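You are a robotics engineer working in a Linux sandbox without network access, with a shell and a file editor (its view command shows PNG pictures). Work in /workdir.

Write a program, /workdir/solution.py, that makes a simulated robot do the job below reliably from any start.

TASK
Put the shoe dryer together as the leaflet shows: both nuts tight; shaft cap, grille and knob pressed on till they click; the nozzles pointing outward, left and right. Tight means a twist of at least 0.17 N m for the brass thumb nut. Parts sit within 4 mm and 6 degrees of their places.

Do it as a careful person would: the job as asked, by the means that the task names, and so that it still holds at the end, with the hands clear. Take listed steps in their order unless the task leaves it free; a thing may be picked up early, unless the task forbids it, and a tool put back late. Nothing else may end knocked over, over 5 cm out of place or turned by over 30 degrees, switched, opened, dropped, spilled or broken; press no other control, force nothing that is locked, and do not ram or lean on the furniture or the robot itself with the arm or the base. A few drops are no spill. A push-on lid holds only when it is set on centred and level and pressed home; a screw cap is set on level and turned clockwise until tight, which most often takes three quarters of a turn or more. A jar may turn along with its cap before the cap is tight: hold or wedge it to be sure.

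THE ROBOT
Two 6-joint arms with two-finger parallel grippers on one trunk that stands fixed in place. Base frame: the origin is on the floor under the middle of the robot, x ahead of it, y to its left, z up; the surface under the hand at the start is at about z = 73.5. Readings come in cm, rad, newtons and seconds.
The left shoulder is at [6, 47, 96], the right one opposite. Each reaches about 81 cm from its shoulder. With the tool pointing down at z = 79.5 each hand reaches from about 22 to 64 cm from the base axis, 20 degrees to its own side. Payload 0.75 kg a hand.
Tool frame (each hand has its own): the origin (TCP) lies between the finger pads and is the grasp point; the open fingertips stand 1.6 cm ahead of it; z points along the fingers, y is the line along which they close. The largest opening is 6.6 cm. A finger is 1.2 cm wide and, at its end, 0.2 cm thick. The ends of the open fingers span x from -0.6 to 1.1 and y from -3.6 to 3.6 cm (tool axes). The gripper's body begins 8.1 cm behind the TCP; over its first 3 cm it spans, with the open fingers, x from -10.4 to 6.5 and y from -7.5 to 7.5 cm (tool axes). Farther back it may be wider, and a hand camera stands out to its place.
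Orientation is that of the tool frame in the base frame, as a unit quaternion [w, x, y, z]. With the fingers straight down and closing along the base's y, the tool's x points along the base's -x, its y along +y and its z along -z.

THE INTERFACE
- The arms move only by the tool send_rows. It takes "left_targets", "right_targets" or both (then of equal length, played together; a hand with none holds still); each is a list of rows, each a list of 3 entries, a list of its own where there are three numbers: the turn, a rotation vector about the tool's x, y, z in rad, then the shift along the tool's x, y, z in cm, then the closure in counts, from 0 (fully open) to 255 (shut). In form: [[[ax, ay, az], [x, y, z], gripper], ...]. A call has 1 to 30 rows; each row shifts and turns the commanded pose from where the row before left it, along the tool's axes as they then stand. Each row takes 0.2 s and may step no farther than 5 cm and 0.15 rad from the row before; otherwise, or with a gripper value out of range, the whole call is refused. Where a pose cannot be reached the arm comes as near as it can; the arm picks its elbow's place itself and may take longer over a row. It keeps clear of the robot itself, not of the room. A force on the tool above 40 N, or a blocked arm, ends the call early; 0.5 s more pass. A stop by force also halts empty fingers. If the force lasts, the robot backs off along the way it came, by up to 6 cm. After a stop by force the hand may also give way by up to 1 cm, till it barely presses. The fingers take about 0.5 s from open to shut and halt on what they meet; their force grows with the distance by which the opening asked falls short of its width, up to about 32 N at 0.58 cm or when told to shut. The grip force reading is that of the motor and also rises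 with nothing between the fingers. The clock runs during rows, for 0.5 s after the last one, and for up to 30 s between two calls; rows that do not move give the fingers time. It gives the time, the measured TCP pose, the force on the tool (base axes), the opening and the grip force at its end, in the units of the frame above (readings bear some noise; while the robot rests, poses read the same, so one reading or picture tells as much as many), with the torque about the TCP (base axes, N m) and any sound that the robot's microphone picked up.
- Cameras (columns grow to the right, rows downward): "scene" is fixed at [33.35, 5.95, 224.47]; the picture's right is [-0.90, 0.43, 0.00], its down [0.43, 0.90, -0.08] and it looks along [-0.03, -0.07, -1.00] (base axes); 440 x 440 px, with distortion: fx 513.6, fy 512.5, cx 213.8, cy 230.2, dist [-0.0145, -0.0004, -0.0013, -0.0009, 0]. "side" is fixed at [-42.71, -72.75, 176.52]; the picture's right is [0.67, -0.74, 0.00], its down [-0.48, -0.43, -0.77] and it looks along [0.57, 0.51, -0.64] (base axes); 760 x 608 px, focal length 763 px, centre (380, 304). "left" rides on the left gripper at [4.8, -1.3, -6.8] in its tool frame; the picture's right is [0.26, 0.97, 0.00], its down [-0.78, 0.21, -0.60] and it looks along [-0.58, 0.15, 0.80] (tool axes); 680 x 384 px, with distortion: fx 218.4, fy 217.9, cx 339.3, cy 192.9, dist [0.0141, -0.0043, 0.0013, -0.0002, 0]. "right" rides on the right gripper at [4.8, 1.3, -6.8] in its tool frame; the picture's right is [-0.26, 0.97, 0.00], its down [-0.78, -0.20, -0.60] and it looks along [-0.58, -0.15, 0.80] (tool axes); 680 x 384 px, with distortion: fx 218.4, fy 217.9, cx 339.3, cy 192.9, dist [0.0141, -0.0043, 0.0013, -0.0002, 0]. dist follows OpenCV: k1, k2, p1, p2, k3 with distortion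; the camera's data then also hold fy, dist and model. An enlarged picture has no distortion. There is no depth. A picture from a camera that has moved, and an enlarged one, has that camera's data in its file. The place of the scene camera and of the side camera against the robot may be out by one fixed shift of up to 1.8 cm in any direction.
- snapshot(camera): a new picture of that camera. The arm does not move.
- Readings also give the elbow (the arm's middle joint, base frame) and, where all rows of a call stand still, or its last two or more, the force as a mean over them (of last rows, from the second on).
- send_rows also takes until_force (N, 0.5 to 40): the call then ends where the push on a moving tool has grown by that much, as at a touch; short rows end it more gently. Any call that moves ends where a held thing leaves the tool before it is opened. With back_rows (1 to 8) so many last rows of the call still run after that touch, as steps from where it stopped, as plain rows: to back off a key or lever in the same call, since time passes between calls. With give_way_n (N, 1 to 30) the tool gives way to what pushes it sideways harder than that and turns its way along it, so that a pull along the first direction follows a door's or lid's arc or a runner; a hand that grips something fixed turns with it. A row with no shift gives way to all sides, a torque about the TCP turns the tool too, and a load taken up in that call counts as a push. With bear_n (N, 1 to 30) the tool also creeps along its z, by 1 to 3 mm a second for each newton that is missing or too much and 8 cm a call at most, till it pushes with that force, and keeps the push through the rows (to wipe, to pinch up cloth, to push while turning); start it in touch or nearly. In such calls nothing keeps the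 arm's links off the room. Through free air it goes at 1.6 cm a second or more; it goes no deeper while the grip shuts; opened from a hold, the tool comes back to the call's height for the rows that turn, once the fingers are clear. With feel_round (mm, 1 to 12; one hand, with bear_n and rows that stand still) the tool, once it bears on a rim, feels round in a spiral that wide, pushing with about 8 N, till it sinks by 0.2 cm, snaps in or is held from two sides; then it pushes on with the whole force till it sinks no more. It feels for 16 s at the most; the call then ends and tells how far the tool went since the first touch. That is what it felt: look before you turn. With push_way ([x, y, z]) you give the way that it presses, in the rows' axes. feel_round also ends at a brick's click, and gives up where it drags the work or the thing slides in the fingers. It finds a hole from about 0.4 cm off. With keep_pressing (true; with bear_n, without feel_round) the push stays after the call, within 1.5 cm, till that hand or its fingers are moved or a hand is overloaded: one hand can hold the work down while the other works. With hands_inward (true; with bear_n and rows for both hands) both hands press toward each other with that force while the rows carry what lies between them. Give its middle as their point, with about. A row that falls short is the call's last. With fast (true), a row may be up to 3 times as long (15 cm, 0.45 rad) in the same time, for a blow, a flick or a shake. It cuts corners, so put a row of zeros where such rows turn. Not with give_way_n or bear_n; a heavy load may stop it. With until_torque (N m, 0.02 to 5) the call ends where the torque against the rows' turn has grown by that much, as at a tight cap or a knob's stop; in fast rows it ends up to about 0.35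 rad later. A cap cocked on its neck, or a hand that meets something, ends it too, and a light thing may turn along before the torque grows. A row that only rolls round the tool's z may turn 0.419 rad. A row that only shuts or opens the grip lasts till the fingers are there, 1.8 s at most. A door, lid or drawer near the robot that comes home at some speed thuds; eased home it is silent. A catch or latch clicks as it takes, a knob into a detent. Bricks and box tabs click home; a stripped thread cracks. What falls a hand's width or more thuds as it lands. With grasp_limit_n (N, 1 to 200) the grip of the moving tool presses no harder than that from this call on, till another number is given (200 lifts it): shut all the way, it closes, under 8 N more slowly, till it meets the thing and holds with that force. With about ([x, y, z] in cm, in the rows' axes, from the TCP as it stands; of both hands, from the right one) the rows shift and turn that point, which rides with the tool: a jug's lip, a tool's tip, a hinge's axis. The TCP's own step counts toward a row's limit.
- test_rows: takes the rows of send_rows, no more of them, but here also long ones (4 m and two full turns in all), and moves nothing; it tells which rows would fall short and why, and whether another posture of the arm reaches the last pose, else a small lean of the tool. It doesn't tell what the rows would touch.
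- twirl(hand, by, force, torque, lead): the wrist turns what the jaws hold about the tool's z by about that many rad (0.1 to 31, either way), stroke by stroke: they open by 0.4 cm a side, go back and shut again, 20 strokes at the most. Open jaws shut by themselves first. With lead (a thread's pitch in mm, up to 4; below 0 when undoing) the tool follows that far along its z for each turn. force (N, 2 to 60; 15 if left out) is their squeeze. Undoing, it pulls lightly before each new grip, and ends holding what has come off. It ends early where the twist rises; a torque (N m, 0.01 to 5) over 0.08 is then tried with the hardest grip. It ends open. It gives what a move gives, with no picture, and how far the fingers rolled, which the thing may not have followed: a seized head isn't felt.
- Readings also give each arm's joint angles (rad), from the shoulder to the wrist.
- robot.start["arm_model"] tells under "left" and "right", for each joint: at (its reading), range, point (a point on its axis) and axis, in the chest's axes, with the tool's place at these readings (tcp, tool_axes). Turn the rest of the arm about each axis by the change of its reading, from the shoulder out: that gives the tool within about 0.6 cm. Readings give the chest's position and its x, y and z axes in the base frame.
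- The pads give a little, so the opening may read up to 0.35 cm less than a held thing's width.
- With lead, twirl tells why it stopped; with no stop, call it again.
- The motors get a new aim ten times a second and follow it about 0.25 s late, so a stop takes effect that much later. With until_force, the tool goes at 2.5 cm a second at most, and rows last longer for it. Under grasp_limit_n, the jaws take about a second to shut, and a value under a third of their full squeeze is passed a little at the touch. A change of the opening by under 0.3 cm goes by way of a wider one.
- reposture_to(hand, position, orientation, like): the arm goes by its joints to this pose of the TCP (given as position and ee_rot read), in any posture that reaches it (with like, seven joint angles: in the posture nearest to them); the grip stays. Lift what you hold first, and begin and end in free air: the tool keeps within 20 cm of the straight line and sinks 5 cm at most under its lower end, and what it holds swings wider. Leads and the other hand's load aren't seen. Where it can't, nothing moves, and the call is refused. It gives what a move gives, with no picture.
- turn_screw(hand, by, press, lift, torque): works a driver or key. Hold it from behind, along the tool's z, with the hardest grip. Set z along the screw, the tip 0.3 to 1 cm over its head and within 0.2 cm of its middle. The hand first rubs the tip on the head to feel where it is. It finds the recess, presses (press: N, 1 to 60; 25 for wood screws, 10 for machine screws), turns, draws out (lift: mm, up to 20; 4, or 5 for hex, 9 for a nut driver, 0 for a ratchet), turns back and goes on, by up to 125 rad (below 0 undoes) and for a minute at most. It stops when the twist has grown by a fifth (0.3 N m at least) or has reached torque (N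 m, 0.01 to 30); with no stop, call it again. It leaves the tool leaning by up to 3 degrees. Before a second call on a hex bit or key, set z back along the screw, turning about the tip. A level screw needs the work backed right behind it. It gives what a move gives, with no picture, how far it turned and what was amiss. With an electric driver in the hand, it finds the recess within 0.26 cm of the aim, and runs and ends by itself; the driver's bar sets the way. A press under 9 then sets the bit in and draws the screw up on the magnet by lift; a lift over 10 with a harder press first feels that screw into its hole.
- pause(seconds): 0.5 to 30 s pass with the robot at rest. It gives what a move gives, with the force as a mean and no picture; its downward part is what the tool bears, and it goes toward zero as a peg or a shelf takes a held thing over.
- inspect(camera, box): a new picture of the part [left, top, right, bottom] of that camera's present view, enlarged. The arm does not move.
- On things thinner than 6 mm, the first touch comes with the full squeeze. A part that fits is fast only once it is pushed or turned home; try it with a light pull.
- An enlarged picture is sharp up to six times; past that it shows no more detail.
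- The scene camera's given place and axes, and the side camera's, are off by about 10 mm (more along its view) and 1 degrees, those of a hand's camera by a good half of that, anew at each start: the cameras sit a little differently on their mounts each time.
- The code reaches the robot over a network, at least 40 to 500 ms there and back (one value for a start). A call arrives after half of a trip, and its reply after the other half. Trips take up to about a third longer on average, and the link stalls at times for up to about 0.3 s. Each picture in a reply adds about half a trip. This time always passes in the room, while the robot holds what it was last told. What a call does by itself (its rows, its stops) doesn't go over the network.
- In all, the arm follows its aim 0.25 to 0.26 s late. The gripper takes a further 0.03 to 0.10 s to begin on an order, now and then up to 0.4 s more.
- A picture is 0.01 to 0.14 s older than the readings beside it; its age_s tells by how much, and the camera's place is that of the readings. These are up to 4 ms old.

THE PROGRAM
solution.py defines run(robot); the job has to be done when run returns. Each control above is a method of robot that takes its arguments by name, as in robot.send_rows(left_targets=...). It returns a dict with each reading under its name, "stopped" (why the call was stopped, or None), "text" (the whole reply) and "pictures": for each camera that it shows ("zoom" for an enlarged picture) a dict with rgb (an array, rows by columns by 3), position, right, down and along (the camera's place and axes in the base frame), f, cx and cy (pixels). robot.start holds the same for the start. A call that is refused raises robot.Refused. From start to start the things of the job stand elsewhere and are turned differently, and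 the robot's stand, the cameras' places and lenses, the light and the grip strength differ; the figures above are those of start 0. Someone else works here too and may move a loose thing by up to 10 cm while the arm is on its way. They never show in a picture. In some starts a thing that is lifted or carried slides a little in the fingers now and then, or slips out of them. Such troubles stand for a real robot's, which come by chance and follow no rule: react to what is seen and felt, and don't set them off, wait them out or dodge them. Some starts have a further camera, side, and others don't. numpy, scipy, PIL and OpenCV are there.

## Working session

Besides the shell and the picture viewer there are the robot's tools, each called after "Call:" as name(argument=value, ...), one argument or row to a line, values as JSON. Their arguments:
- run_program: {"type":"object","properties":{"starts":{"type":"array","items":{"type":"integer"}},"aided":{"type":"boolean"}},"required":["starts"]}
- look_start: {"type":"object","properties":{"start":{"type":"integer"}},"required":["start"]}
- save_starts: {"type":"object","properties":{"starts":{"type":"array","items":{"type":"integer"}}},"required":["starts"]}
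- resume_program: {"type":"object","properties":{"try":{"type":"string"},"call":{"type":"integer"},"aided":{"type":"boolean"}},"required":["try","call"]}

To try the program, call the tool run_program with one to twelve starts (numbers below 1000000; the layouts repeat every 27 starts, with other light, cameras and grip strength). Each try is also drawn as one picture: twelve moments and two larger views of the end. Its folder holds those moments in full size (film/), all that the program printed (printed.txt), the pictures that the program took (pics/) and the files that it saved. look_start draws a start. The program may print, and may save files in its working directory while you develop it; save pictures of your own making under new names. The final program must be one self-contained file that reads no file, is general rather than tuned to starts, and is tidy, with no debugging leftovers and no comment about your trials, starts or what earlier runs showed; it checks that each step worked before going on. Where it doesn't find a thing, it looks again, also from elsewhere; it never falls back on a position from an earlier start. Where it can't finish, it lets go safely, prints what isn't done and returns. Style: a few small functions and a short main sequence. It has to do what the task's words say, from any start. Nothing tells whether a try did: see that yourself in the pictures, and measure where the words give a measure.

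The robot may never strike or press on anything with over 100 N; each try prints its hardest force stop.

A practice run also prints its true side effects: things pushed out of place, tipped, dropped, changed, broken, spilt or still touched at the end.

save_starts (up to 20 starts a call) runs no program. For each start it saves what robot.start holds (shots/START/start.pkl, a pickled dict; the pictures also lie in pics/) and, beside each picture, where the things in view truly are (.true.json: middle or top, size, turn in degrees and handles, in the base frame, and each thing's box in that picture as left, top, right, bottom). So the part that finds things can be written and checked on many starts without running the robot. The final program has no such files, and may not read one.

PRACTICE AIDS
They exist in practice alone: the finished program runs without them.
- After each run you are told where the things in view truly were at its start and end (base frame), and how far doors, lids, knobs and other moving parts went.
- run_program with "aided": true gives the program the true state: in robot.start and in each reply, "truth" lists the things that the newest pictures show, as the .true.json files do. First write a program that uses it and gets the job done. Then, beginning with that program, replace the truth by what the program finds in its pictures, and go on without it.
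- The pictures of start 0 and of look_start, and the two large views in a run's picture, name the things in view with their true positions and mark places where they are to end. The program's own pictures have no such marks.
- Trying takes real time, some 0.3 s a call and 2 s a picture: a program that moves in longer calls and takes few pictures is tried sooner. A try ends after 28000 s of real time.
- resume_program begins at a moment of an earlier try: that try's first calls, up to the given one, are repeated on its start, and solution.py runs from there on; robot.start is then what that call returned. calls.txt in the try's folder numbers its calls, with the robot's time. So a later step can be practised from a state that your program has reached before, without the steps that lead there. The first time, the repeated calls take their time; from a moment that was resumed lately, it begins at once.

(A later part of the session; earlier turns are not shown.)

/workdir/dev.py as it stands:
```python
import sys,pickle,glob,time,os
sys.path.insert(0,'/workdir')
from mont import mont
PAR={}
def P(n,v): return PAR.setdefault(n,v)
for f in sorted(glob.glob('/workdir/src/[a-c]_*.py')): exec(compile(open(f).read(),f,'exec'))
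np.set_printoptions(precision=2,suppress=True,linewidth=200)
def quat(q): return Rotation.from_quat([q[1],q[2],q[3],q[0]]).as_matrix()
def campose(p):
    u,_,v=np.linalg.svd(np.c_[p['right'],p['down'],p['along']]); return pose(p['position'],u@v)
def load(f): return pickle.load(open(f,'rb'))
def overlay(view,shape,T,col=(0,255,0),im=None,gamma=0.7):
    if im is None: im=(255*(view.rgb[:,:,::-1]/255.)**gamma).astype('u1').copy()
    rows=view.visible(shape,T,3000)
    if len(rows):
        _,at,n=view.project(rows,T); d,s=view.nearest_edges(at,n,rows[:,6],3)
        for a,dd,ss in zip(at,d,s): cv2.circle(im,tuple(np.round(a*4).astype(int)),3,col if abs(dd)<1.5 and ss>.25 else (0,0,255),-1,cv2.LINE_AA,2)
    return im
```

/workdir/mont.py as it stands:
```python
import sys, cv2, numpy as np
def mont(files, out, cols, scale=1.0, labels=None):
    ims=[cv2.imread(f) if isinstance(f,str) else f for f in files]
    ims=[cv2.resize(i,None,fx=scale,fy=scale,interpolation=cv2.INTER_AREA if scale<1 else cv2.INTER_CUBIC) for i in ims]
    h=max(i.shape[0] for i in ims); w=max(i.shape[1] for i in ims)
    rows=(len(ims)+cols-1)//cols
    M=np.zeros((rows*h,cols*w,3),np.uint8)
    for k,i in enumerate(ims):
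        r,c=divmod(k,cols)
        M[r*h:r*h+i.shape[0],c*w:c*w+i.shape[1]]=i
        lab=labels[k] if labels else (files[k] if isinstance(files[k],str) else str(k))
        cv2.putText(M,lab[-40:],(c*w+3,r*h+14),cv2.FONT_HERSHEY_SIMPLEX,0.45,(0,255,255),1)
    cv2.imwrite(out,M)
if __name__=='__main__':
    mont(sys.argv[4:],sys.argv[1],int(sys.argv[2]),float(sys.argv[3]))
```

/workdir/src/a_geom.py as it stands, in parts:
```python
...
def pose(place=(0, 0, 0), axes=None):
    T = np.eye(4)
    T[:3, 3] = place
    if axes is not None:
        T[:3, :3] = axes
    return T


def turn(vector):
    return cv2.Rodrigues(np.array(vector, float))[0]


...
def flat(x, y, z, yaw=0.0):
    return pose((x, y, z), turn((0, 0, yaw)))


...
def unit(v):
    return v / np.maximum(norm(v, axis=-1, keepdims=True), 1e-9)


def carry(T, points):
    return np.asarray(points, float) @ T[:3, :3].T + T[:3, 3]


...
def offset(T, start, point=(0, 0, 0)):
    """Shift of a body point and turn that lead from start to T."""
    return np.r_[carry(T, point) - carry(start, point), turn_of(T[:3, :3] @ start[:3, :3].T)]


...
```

```bash
cd /workdir && cat > t5.py <<'EOF'
from dev import *
from scipy.optimize import least_squares
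O=load('hfits.pkl')
J6=[0,1,3,4,5,6]
class Kin:
    def __init__(s,m,chest):
        s.at=np.array(m['at'])[J6]; s.pt=np.array(m['point'])[J6]+chest; s.ax=unit(np.array(m['axis'])[J6]); 
        u,_,v=np.linalg.svd(np.array(m['tool_axes']).T); s.T0=pose(np.array(m['tcp'])+chest,u@v)
    def fk(s,q,extra=None):
        T=np.eye(4); pts=[];axs=[]
        for i in range(6):
            pts.append(carry(T,s.pt[i])); axs.append(T[:3,:3]@s.ax[i])
            R=turn(s.ax[i]*(q[i]-s.at[i])); T=T@pose(s.pt[i]-R@s.pt[i],R)
        return T@s.T0,np.array(pts),np.array(axs)
    def grav(s,q):
        T,p,a=s.fk(q)
        ms=[(1,(p[1]+p[2])/2,0.8),(2,(p[2]+p[4])/2,0.9),(4,(p[4]*0.5+T[:3,3]*0.5),0.7)]
        t=np.zeros(6)
        for j,c,m in ms:
            for i in range(6):
                if i<=j or (j==2 and i==3): t[i]+=np.cross(c-p[i],[0,0,-9.81*m/100])@a[i]
        return t
np.set_printoptions(precision=2,suppress=True,linewidth=220)
for s in (2,5,7,9):
  d=load(f'shots/{s}/start.pkl')
  for h in('left','right'):
    K=Kin(d['arm_model'][h],np.array(d['chest position']))
    ob=[o for o in O.values() if o['s']==s and o['r']['hand']==h]
    Q=[np.array(o['r'][h+'_joint angles'])[J6] for o in ob]
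    tools=[pose(o['r'][h+'_position'],quat(o['r'][h+'_ee_rot'])) for o in ob]
    e=np.array([offset(K.fk(q)[0],t) for q,t in zip(Q,tools)])*[1,1,1,57.3,57.3,57.3]
    G=[K.grav(q) for q in Q]
    def res(x,raw=False):
        r=[]
        for o,q,t,g in zip(ob,Q,tools,G):
            dq=x[:6]*DEG+x[6:12]*DEG*g+x[27:33]*DEG*np.tanh(g/0.05)
            T=K.fk(q+dq)[0]@inv(K.fk(q)[0])@t
            cam=T@inv(t)@o['cam']@pose(x[12:15],turn(x[15:18]*DEG))
            X=inv(o['cam'])@o['T']; X[2,3]*=1+x[24]/100
            H=flat(x[18],x[19],x[25],0)@o['H']@flat(0,0,0,x[20]*DEG)
            r.append(offset(cam@X,H,(0,0,3))*[1,1,1,57.3,57.3,57.3])
        r=np.array(r)
        return r if raw else np.r_[(r/[.04,.04,.04,.15,.15,.15]).ravel(),x/sig]
    print(s,h,'fk err',abs(e).max(0),'raw mean',res(np.zeros(33),1).mean(0),'sd',res(np.zeros(33),1).std(0))
    for name,c,b,f in(('off',1e-4,1e-4,1e-4),('off+comp',1,1e-4,1e-4),('all',1,0.5,1)):
        sig=np.r_[[2]*6,[c]*6,[0.4]*3,[0.6]*3,0.05,0.05,0.3,1,1,1,f,0.02,1,[b]*6]
        x=least_squares(res,np.zeros(33),loss='soft_l1').x
        print('   ',name,res(x,1).std(0),'off',x[:6],'c',x[6:12] if c>.01 else '','b',x[27:33] if b>.01 else '','cam',x[12:18],'f %.2f'%x[24])
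EOF
export OMP_NUM_THREADS=1; time python3 t5.py
```

```text
2 left fk err [0.08 0.06 0.06 0.14 0.14 0.14] raw mean [-0.45 -0.03  0.84 -0.65 -0.04 -0.94] sd [0.45 0.66 0.28 0.92 0.75 0.28]
    off [0.07 0.08 0.23 0.88 0.74 0.23] off [-0.14  0.09  0.16 -0.05  0.73  0.68] c  b  cam [-0.33  0.07  1.13 -0.59  0.53  0.24] f -0.00
    off+comp [0.06 0.07 0.23 0.86 0.74 0.23] off [-0.15 -0.21 -0.64 -0.06  0.66  0.64] c [-0.    0.03  0.28 -0.31  0.09  0.  ] b  cam [-0.32  0.06  1.16 -0.54  0.51  0.25] f -0.00
    all [0.06 0.06 0.23 0.86 0.74 0.23] off [-0.16 -0.26 -0.79 -0.08  0.63  0.62] c [ 0.    0.03  0.36 -0.39  0.38  0.  ] b [ 0.   -0.02 -0.05  0.01 -0.09  0.  ] cam [-0.32  0.06  1.19 -0.53  0.5   0.24] f -0.10
2 right fk err [0.06 0.06 0.1  0.18 0.16 0.16] raw mean [-0.3  -1.53  0.51 -1.64  0.81  1.36] sd [0.34 0.2  0.38 0.45 0.6  0.24]
    off [0.08 0.08 0.19 0.5  0.29 0.28] off [ 0.52  0.29  0.5  -0.24 -2.2   1.23] c  b  cam [ 0.24 -0.01  0.82 -0.56  0.33  0.34] f 0.00
    off+comp [0.09 0.08 0.15 0.5  0.26 0.27] off [ 0.44 -1.1   3.89 -0.27 -2.35  1.2 ] c [ 0.    0.13 -0.84 -0.04  0.95  0.  ] b  cam [ 0.23 -0.09  0.78 -0.67  0.34  0.35] f 0.00
    all [0.09 0.08 0.16 0.5  0.26 0.27] off [ 0.43 -1.09  3.22 -0.28 -2.3   1.16] c [-0.    0.14 -0.67  0.09  1.01  0.  ] b [ 0.   -0.06  0.11 -0.05 -0.06  0.  ] cam [ 0.23 -0.12  0.62 -0.67  0.34  0.35] f 0.62
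5 left fk err [0.06 0.07 0.06 0.15 0.09 0.16] raw mean [-0.57 -1.1  -0.   -1.51  0.47 -1.87] sd [0.31 0.28 0.32 0.44 0.55 0.53]
    off [0.07 0.06 0.17 0.32 0.4  0.16] off [ 0.38  0.26 -0.3  -1.88  1.02  2.12] c  b  cam [ 0.46  0.03 -0.38 -0.46  0.17 -0.18] f -0.00
    off+comp [0.07 0.06 0.17 0.3  0.41 0.15] off [ 0.45  0.69 -0.27 -1.89  1.07  2.09] c [-0.   -0.02 -0.12 -0.18  0.46  0.  ] b  cam [ 0.46  0.04 -0.39 -0.47  0.18 -0.18] f -0.00
    all [0.07 0.05 0.17 0.29 0.41 0.16] off [ 0.45  0.71 -0.5  -1.9   1.04  2.06] c [-0.   -0.03 -0.04 -0.05  0.68  0.  ] b [ 0.    0.04 -0.03 -0.05 -0.08  0.  ] cam [ 0.46  0.06 -0.32 -0.45  0.17 -0.18] f -0.33
5 right fk err [0.07 0.09 0.08 0.12 0.12 0.13] raw mean [-0.32  0.03  0.63  0.16 -0.04 -1.2 ] sd [0.27 0.36 0.22 0.45 0.27 0.26]
    off [0.04 0.05 0.15 0.41 0.26 0.24] off [ 0.   -0.07 -0.07 -0.05  0.3  -0.64] c  b  cam [-0.29 -0.17  0.87 -0.03  0.02  0.01] f 0.00
    off+comp [0.03 0.05 0.15 0.39 0.26 0.24] off [ 0.01 -0.33  0.78 -0.07  0.32 -0.65] c [-0.    0.02 -0.24  0.21  0.65  0.  ] b  cam [-0.3  -0.23  0.94 -0.04  0.03  0.02] f 0.00
    all [0.04 0.06 0.14 0.39 0.26 0.25] off [ 0.01 -0.35  0.86 -0.06  0.35 -0.64] c [-0.    0.02 -0.29  0.19  0.6   0.  ] b [-0.   -0.02  0.05  0.    0.01  0.  ] cam [-0.29 -0.24  0.87 -0.04  0.03  0.02] f 0.32
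7 left fk err [0.07 0.08 0.08 0.17 0.16 0.15] raw mean [-0.72 -0.73 -0.09 -1.29  2.34  0.33] sd [0.25 0.21 0.52 0.7  0.9  0.42]
    off [0.13 0.09 0.26 0.62 0.61 0.35] off [ 0.64  0.07  0.01 -2.5   0.15  0.12] c  b  cam [ 0.32 -0.32 -0.34 -0.79 -0.08 -0.11] f -0.00
    off+comp [0.12 0.08 0.27 0.61 0.6  0.35] off [ 0.69  0.68 -1.61 -2.5   0.16  0.15] c [ 0.   -0.05  0.41 -0.31 -0.25  0.  ] b  cam [ 0.32 -0.27 -0.38 -0.78 -0.06 -0.07] f -0.00
    all [0.13 0.08 0.27 0.6  0.61 0.35] off [ 0.69  0.61 -1.57 -2.5   0.12  0.13] c [-0.   -0.05  0.42 -0.05 -0.09  0.  ] b [-0.    0.04 -0.08 -0.06 -0.02  0.  ] cam [ 0.32 -0.25 -0.18 -0.77 -0.06 -0.07] f -0.86
7 right fk err [0.07 0.04 0.09 0.13 0.11 0.15] raw mean [ 0.16 -1.77 -0.54 -3.79 -1.01  2.59] sd [0.33 0.23 0.49 0.46 1.24 0.48]
    off [0.04 0.06 0.16 0.36 1.29 0.13] off [ 0.08 -0.22  0.28  2.17 -2.5   2.05] c  b  cam [ 0.14  0.52  0.24 -0.27  0.22  0.32] f 0.00
    off+comp [0.04 0.06 0.15 0.35 1.29 0.12] off [ 0.09 -0.15  2.1   2.21 -2.54  2.07] c [-0.    0.01 -0.57 -0.25  0.58  0.  ] b  cam [ 0.15  0.53  0.17 -0.32  0.19  0.3 ] f 0.00
    all [0.03 0.06 0.15 0.36 1.28 0.11] off [ 0.03 -0.45  1.15  2.26 -2.41  2.05] c [ 0.    0.02 -0.28 -0.01  0.38 -0.  ] b [ 0.   -0.03  0.06 -0.05 -0.04  0.  ] cam [ 0.15  0.43 -0.12 -0.35  0.17  0.29] f 1.40
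9 left fk err [0.09 0.07 0.08 0.12 0.12 0.13] raw mean [-1.7  -3.41  1.33 -6.41  1.44 -3.98] sd [0.65 0.73 0.59 1.1  1.38 1.08]
    off [0.07 0.03 0.07 0.38 0.87 0.13] off [ 0.69  0.62 -0.12 -5.59  3.43  5.03] c  b  cam [ 0.41  0.16 -0.14  0.41  0.98  0.1 ] f -0.00
    off+comp [0.07 0.03 0.08 0.37 0.85 0.12] off [ 0.8   1.74 -1.58 -5.57  3.47  4.99] c [ 0.   -0.08  0.26 -0.52 -0.44 -0.  ] b  cam [ 0.38  0.28 -0.23  0.49  1.05  0.1 ] f -0.00
    all [0.05 0.04 0.07 0.37 0.84 0.11] off [ 1.03  3.16 -1.89 -5.63  3.51  5.05] c [ 0.   -0.16  0.08 -0.85 -0.21  0.  ] b [-0.    0.11 -0.09 -0.05 -0.07  0.  ] cam [0.43 0.54 0.11 0.57 1.   0.09] f -2.04
9 right fk err [0.08 0.07 0.09 0.14 0.14 0.15] raw mean [ 0.72  0.    0.39 -0.78 -0.77 -0.43] sd [0.46 0.39 0.19 0.37 0.88 0.19]
    off [0.03 0.03 0.11 0.2  0.79 0.08] off [-0.04  0.19 -0.18  0.98 -0.52 -0.38] c  b  cam [-0.24 -0.5  -0.26  0.54 -0.14 -0.11] f -0.00
    off+comp [0.04 0.03 0.1  0.22 0.79 0.08] off [-0.05 -0.38  0.14  0.97 -0.62 -0.3 ] c [-0.    0.05 -0.03 -0.12  0.27  0.  ] b  cam [-0.25 -0.51 -0.22  0.58 -0.15 -0.12] f -0.00
    all [0.04 0.03 0.09 0.21 0.79 0.08] off [-0.05 -0.26  0.33  0.96 -0.62 -0.34] c [ 0.    0.05 -0.11 -0.11  0.3  -0.  ] b [ 0.   -0.02  0.02  0.    0.01  0.  ] cam [-0.26 -0.49 -0.04  0.57 -0.12 -0.11] f -0.76
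real	9m39.567s
user	9m39.281s
sys	0m0.125s
```

```bash
cd /workdir && sed -n '1,21p' t5.py > kin.py && cat > t6.py <<'EOF'
from kin import *
for s,h,camx in ((7,'right',[0.14,0.52,0.24,-0.27,0.22,0.32]),(2,'left',[-0.33,0.07,1.13,-0.59,0.53,0.24]),(9,'left',[0.41,0.16,-0.14,0.41,0.98,0.1])):
    d=load(f'shots/{s}/start.pkl'); K=Kin(d['arm_model'][h],np.array(d['chest position'])); camx=np.array(camx)
    ob=[o for o in O.values() if o['s']==s and o['r']['hand']==h]; prev=None
    print(s,h)
    for o in ob:
        q=np.array(o['r'][h+'_joint angles'])[J6]; t=pose(o['r'][h+'_position'],quat(o['r'][h+'_ee_rot']))
        mount=inv(t)@o['cam']@pose(camx[:3],turn(camx[3:]*DEG))
        true=o['H']@inv(o['T'])@o['cam']@inv(mount)
        T,p,a=K.fk(q); J=np.r_[np.cross(a,T[:3,3]-p).T,a.T]
        dq=np.linalg.solve(J,offset(true,t))/DEG
        dc=np.linalg.solve(J,offset(pose(*o['r']['cmd']),t))/DEG
        print(np.round(q/DEG).astype(int),'dq',dq.round(1),'cmd-read',dc.round(1),'mv',np.round((q-(q if prev is None else prev))/DEG).astype(int),'g',K.grav(q)[3:5]); prev=q
EOF
export OMP_NUM_THREADS=1; time python3 t6.py
```

```text
7 rightTraceback (most recent call last):
  File "/workdir/t6.py", line 13, in <module>
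    print(np.round(q/DEG).astype(int),'dq',dq.round(1),'cmd-read',dc.round(1),'mv',np.round((q-(q if prev is None else prev))/DEG).astype(int),'g',K.grav(q)[3:5]); prev=q
                                                                                                                                                   ~~~~~~~~~^^^^^
TypeError: 'NoneType' object is not subscriptable

real	0m1.149s
user	0m0.870s
sys	0m0.195s
```

```bash
cd /workdir && echo "        return t" >> kin.py && tail -5 kin.py && export OMP_NUM_THREADS=1; time python3 t6.py
```

```text
        t=np.zeros(6)
        for j,c,m in ms:
            for i in range(6):
                if i<=j or (j==2 and i==3): t[i]+=np.cross(c-p[i],[0,0,-9.81*m/100])@a[i]
        return t
7 right
[51 36 49  0 95 49] dq [-0.3 -1.7  3.1  2.4 -3.7  2.1] cmd-read [ 0.2 -0.7  1.4 -0.  -1.1 -0.1] mv [0 0 0 0 0 0] g [-0. -0.]
[58 29 74  0 79 -8] dq [-1.3  0.2 -1.1  3.8 -0.2  0.7] cmd-read [ 0.2 -1.8 -0.1  0.   0.   0.1] mv [  7  -7  25   0 -16 -57] g [-0.   -0.02]
[62 50 33  0 98 52] dq [-2.   2.6 -6.3  5.   2.9  0.7] cmd-read [ 0.2 -1.1  1.5  0.3 -0.8  0.2] mv [  4  21 -41   0  18  60] g [ 0. -0.]
[62 39 48  0 95 25] dq [-2.2  1.3 -4.   4.9  1.8  0.3] cmd-read [-0.1 -2.1  0.3  0.1 -0.1  0.1] mv [  0 -11  15   0  -3 -27] g [ 0.   -0.02]
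[58 25 78  0 78  8] dq [-1.6  0.3 -1.3  4.  -0.   0.3] cmd-read [-0.1 -0.9  0.8  0.1 -0.6 -0.1] mv [ -4 -15  31   0 -17 -17] g [ 0.   -0.01]
[60 38 53  0 89 18] dq [-0.2 -2.5  4.3  2.3 -4.5  2.1] cmd-read [ 0.1 -0.2  1.2  0.1 -0.7  0.1] mv [  2  13 -26   0  12  10] g [0. 0.]
[ 51  34  58   0  90 -26] dq [-0.6 -2.6  4.6  2.5 -4.9  1.6] cmd-read [ 0.1 -1.8 -0.3 -0.  -0.   0.1] mv [ -8  -4   6   0   1 -43] g [-0.   -0.02]
[  49   42   51    0   87 -102] dq [-0.5 -2.3  4.7  2.6 -5.2  1.7] cmd-read [-0.  -0.1 -0.1 -0.1 -0.  -0. ] mv [ -2   8  -7   0  -3 -76] g [-0. -0.]
[57 23 78  2 66 -9] dq [-0.2 -1.7  2.8  2.3 -3.8  2. ] cmd-read [ 0.2 -1.   0.4  0.  -0.3  0.4] mv [  8 -20  27   2 -21  94] g [-0.02  0.16]
[ 43  21  85  13  46 -24] dq [ 0.2 -1.5  1.2  0.7 -1.9  3.6] cmd-read [ 0.1 -0.7  0.8 -0.  -0.6 -0. ] mv [-14  -1   8  10 -20 -16] g [-0.1   0.31]
[ 58  45  32   0 105 -19] dq [-0.4 -5.1  9.3  2.5 -6.9  2.1] cmd-read [ 0.1 -1.9  0.8  0.3 -0.6 -0.1] mv [ 15  24 -54 -13  59   6] g [ 0.   -0.02]
[ 62  37  63   0  82 -31] dq [-0.3 -1.9  3.3  2.4 -4.   1.9] cmd-read [ 0.  -2.3  0.6  0.2 -0.5 -0.2] mv [  3  -9  32   0 -23 -12] g [ 0.   -0.03]
[ 57  26  77   0  79 -17] dq [-1.4  0.4 -1.5  3.7  0.2  0.7] cmd-read [-0.1 -2.   0.2  0.2 -0.3  0.1] mv [ -4 -11  14   0  -3  14] g [ 0.   -0.02]
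[ 50  18  84  21  56 -44] dq [ 0.1 -1.5  1.4  1.6 -2.4  2.8] cmd-read [ 0.  -0.8  0.3  0.2 -0.3 -0.2] mv [ -7  -8   7  21 -23 -27] g [-0.2   0.24]
[57 32 60  0 88  4] dq [-0.2 -2.2  3.9  2.3 -4.3  2.1] cmd-read [ 0.2  0.6  0.3 -0.1 -0.1  0.3] mv [  7  14 -24 -20  32  48] g [-0.    0.01]
[ 43  26  73  28  68 -66] dq [-0.7 -1.8  3.4  3.1 -3.8  0.7] cmd-read [ 0.  -1.1 -0.5 -0.2  0.2  0.5] mv [-14  -6  13  27 -20 -71] g [-0.29  0.12]
[53 43 45  0 91 27] dq [-0.2 -2.3  4.4  2.3 -4.6  2.2] cmd-read [ 0.1  0.1  1.   0.1 -0.5  0. ] mv [ 11  17 -28 -28  23  94] g [0.   0.01]
[60 43 45  0 94 26] dq [-0.1 -2.9  5.2  2.3 -5.   2.2] cmd-read [ 0.1 -2.2  1.5  0.1 -0.8 -0. ] mv [ 7  0 -1  0  3 -1] g [ 0.   -0.02]
[52 22 85 -7 44 14] dq [ 0.6 -2.3  3.5  0.1 -4.2  4.1] cmd-read [-0.  -0.5  0.3 -0.3 -0.3  0.2] mv [ -8 -21  41  -7 -50 -12] g [0.06 0.33]
[ 63  30  68 -27  67  64] dq [ 0.9 -3.1  6.  -0.2 -5.6  5.6] cmd-read [ 0.2  0.1 -0.5  0.   0.4 -0. ] mv [ 11   8 -17 -20  23  49] g [0.28 0.15]
[59 44 42 -3 79 12] dq [ 0.6 -3.6  6.7  1.  -6.   3.3] cmd-read [-0.1 -0.2  0.2  0.4 -0.1  0.1] mv [ -4  14 -26  23  12 -51] g [0.04 0.17]
[ 52  23  84 -10  45  19] dq [ 0.6 -2.   2.8  0.1 -3.4  4.2] cmd-read [-0.  -0.4  0.2 -0.4 -0.3  0.3] mv [ -6 -21  41  -6 -34   7] g [0.08 0.32]
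2 left
[ 37   8 107  22  39 -43] dq [-0.3  0.2  0.2  0.6  0.5 -0.2] cmd-read [ 0.2  0.8  0.6  0.7 -0.8 -0.3] mv [0 0 0 0 0 0] g [-0.14  0.26]
[ 40  18  84  14  70 -66] dq [-0.3  0.   0.6  0.2  0.1  0.3] cmd-read [ 0.   0.7  0.5  0.5 -0.4 -0.5] mv [  4  10 -23  -8  31 -23] g [-0.15  0.08]
[ 46  45  41   0  95 -43] dq [-0.2  0.8 -0.9  0.   1.2  0.6] cmd-read [-0.1 -0.8  1.3  0.3 -0.8  0. ] mv [  6  27 -43 -14  24  23] g [ 0.   -0.01]
[ 33  28  76  25  61 -58] dq [ 0.2 -0.4  0.9 -0.3 -0.1  0.9] cmd-read [-0.2 -2.  -0.1  0.2 -0.2 -0.1] mv [-13 -17  35  25 -34 -14] g [-0.25  0.16]
[43 18 92 -2 55  5] dq [-0.3  0.5 -0.6  0.3  1.3  0.2] cmd-read [-0.1 -0.3  0.3  0.7 -0.4 -0.3] mv [  9  -9  17 -27  -6  62] g [0.02 0.17]
[55 21 72 -1 87 20] dq [ 0.  -0.1  0.5 -0.3  0.4  0.8] cmd-read [-0.2  0.5  0.4  0.6 -0.5  0.1] mv [ 12   2 -21   1  32  16] g [0.01 0.  ]
[ 46  11  92  10  67 -44] dq [-0.5  0.1  0.2  0.3  0.6 -0.1] cmd-read [-0.3 -0.6  0.3  0.7 -0.3 -0.5] mv [ -8 -10  21  11 -21 -65] g [-0.11  0.12]
[ 38  16  86  23  58 -51] dq [-0.1  0.5 -0.3 -0.   0.9  0.7] cmd-read [-0.2  0.1 -0.3  0.3 -0.3  0.2] mv [-9  5 -6 13 -9 -7] g [-0.22  0.22]
[43 10 94  1 48 -4] dq [ 0.9  0.6 -2.9 -2.2  4.6  3.5] cmd-read [ 0.1 -1.3 -0.7  0.3  0.2  0.2] mv [  5  -5   8 -22  -9  47] g [-0.01  0.32]
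[ 40  39  42   0 100  35] dq [-0.1  0.7 -0.9 -0.   1.3  0.7] cmd-read [-0.3  0.   0.5  0.3 -0.6  0. ] mv [ -3  28 -52  -2  52  39] g [ 0. -0.]
[ 56  36  65  -1  81 -52] dq [-0.   0.8 -1.1 -0.3  1.6  0.7] cmd-read [-0.  -1.1  0.5  0.5 -0.5 -0.2] mv [ 16  -3  23   0 -19 -87] g [ 0.01 -0.01]
[54 25 77  0 80 49] dq [ 0.1  0.5 -0.3 -0.4  0.8  1.1] cmd-read [-0.2 -1.3  0.2  0.5 -0.1  0.1] mv [ -2 -11  12   0  -1 101] g [ 0.   -0.01]
[ 50  16  88 -11  67  45] dq [-0.2  0.5 -0.6  0.   1.2  0.6] cmd-read [-0.1 -1.5 -0.7  0.4  0.3 -0.1] mv [ -4  -9  11 -11 -13  -5] g [0.12 0.1 ]
[59 22 79 -7 65 24] dq [-0.1  0.6 -0.5 -0.3  1.1  0.7] cmd-read [-0.   0.7 -0.5  0.7  0.3 -0.2] mv [ 10   6  -9   4  -2 -20] g [0.07 0.17]
[ 44  27  65   0  88 -30] dq [-0.4  0.7 -0.6  0.2  1.2  0.4] cmd-read [-0.2 -0.  -0.   0.2 -0.2 -0.1] mv [-15   5 -14   7  23 -54] g [ 0. -0.]
[55 42 44 -1 96 60] dq [-0.2  1.2 -1.9  0.   2.   0.5] cmd-read [-0.1 -0.6 -0.3  0.5 -0.1  0.1] mv [ 11  15 -21   0   7  90] g [ 0.01 -0.01]
[43 38 52  0 92 42] dq [-0.3  0.9 -1.1  0.3  1.4  0.4] cmd-read [-0.2 -2.1  0.6  0.4 -0.3  0. ] mv [-12  -4   8   0  -3 -19] g [ 0.   -0.02]
[45 29 72  0 81 59] dq [-0.4 -7.  11.9  0.3 -9.  -0. ] cmd-read [ 0.1 -1.3  0.4  0.3 -0.4  0.5] mv [  3  -9  20   0 -11  17] g [ 0.   -0.02]
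[ 48  15  90  -1  76 -45] dq [-0.1 -0.2  0.6 -0.1  0.2  0.6] cmd-read [-0.1 -0.6  0.3  0.6 -0.1 -0.4] mv [   2  -14   19    0   -6 -103] g [ 0.01 -0.  ]
[ 48   6 111  13  35 -26] dq [-0.5  0.   0.5  1.   0.3 -0.8] cmd-read [ 0.1  0.4  0.2  0.9 -0.2 -0.4] mv [  1  -9  21  14 -41  19] g [-0.08  0.31]
[47 42 46  0 92 96] dq [-0.5  1.4 -2.1  0.3  2.   0.3] cmd-read [-0.3 -0.  -0.1  0.5 -0.1  0.4] mv [ -1  37 -65 -14  57 122] g [ 0.01 -0.  ]
[ 52  -3 112 -16  44  31] dq [-0.1  0.   0.2 -0.2  0.6  0.8] cmd-read [-0.3  0.2 -0.3  0.5  0.1 -0.3] mv [  4 -45  66 -16 -48 -65] g [0.13 0.29]
9 left
[ 45  25  81  19  47 -37] dq [ 1.2  2.  -2.5 -6.2  3.9  5.8] cmd-read [ 0.2  1.   0.3 -0.4 -0.6  0.2] mv [0 0 0 0 0 0] g [-0.15  0.28]
[ 47  43  45  14  85 -61] dq [ 1.1  2.5 -3.4 -5.6  4.2  5.3] cmd-read [ 0.2 -0.2 -0.7 -0.4  0.4 -0.2] mv [  3  17 -36  -5  38 -24] g [-0.16  0.08]
[54 37 54  0 91 27] dq [ -0.2   9.2 -17.   -3.9  14.7   3.7] cmd-read [ 0.2 -1.  -0.6 -0.2  0.3  0.1] mv [  6  -6   8 -13   5  88] g [-0.   -0.02]
[54 44 46  0 90 71] dq [ 1.1  3.9 -6.6 -5.8  6.6  5.2] cmd-read [ 0.2  0.2  0.2 -0.2 -0.3  0. ] mv [ 1  7 -8  0 -1 45] g [-0. -0.]
[ 63  37  60 -28  73  70] dq [ 2.1  1.3 -0.2 -7.8  2.3  7.1] cmd-read [ 0.1 -1.5 -0.4 -0.1  0.1 -0.3] mv [  9  -8  14 -28 -17  -1] g [0.31 0.09]
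[51 20 84 -2 47  4] dq [ 1.3  2.2 -2.7 -6.2  4.3  5.5] cmd-read [-0.1 -0.5 -0.2 -0.1 -0.  -0.1] mv [-12 -17  24  26 -27 -66] g [0.02 0.34]
[55 34 56  0 90  6] dq [ 1.7  2.5 -3.7 -6.3  4.7  5.9] cmd-read [ 0.2  0.6 -0.3  0.   0.2  0.1] mv [  4  14 -28   2  43   2] g [0.   0.01]
[54 27 78  0 61  2] dq [ 1.2  2.2 -2.9 -6.   4.4  5.3] cmd-read [-0.2 -0.5 -0.  -0.  -0.1 -0.1] mv [  0  -7  22   0 -28  -5] g [0.   0.17]
[ 52  41  50   4  73 -16] dq [ 1.1  2.9 -4.6 -5.8  5.3  5.4] cmd-read [-0.1  0.9 -0.9 -0.1  0.3 -0. ] mv [ -2  15 -28   4  12 -17] g [-0.05  0.18]
[ 51  15  88  15  50 -30] dq [ 1.5  2.  -2.3 -6.7  3.9  6.1] cmd-read [-0.4 -0.1  0.1  0.2 -0.3 -0.6] mv [ -2 -26  38  11 -23 -15] g [-0.13  0.29]
[ 57  43  39   0 100  37] dq [ 0.8  2.7 -4.6 -5.2  5.3  4.6] cmd-read [ 0.1 -1.  -0.8  0.1  0.5  0.1] mv [  7  28 -49 -15  50  68] g [ 0.   -0.02]
[ 54  37  63   0  81 -30] dq [ 1.3  2.4 -3.4 -6.   4.6  5.4] cmd-read [-0.1 -1.1  0.2 -0.1  0.  -0.1] mv [ -3  -6  24   0 -18 -67] g [-0.   -0.01]
[56 24 84 -1 43  3] dq [ 1.   2.1 -2.6 -5.7  4.3  4.8] cmd-read [ 0.2 -0.1 -0.2 -0.5  0.2  0.3] mv [  2 -13  21  -1 -39  32] g [0.01 0.34]
[54 35 52  0 93 73] dq [ 1.3  3.7 -5.9 -6.   6.1  5.5] cmd-read [ 0.   0.3 -0.4 -0.1  0.3  0.4] mv [ -1  12 -32   1  50  70] g [-0.  0.]
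[ 52  46  31   0 105  32] dq [ 1.2  3.4 -5.6 -5.4  5.7  5.4] cmd-read [-0.  -2.1  1.2 -0.1 -0.5 -0.3] mv [ -2  10 -21   0  12 -40] g [-0.   -0.02]
[54 42 51  0 74  2] dq [ 1.1  3.1 -4.9 -5.7  5.5  5.2] cmd-read [ 0.2 -1.4 -0.2 -0.1 -0.  -0. ] mv [  1  -4  20  -1 -31 -31] g [0.01 0.16]
[52 47 40  0 94 13] dq [ 1.   3.4 -5.6 -5.5  5.7  5.1] cmd-read [ 0.  -0.7 -0.5 -0.1  0.5  0.3] mv [ -1   6 -11   1  19  11] g [-0.   -0.01]
[ 49  47  41   6  78 -23] dq [ 1.4  3.  -4.7 -6.1  5.1  5.9] cmd-read [ 0.  -0.8  1.3 -0.1 -0.9 -0.3] mv [ -3   0   1   6 -15 -36] g [-0.07  0.16]
[ 47  46  40   9  84 -36] dq [ 0.9  3.3 -5.  -5.3  5.2  5.3] cmd-read [ 0.3 -1.5 -0.1 -0.3 -0.1  0.2] mv [ -2  -1  -1   3   6 -13] g [-0.11  0.12]
[55 42 51 -6 59 13] dq [ 1.5  3.2 -5.  -6.3  5.7  5.2] cmd-read [ 0.2 -1.4  1.1 -0.3 -0.7  0.3] mv [  8  -4  11 -16 -25  49] g [0.07 0.32]
[59 36 70 -1 47  3] dq [ 0.9  2.5 -3.3 -5.7  4.6  4.8] cmd-read [ 0.  -1.7 -0.2  0.1 -0.3 -0.2] mv [  4  -6  19   5 -12 -10] g [0.01 0.32]
[ 57  29  75 -19  51  39] dq [ 1.   2.5 -3.5 -5.3  4.7  4.3] cmd-read [-0.1 -0.2 -0.1 -0.3 -0.1  0. ] mv [ -1  -6   5 -17   4  36] g [0.17 0.26]
real	0m1.597s
user	0m1.444s
sys	0m0.142s
```

```bash
cd /workdir && rm -f v/a.png && python3 -c "
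import cv2,numpy as np
from mont import mont
fs=['runs/007_start5/%s.png'%n for n in ('fing_left_0','fingz_left_0','fingz_left_128','fingz_left_200','fingz_right_128','fingz_right_200')]
ims=[(255*(cv2.imread(f)/255.)**0.5).astype('u1') for f in fs]
mont(ims,'v/a.png',2,1.1,fs)
"; ls v
```

```text
a.png
b.png
c.png
```

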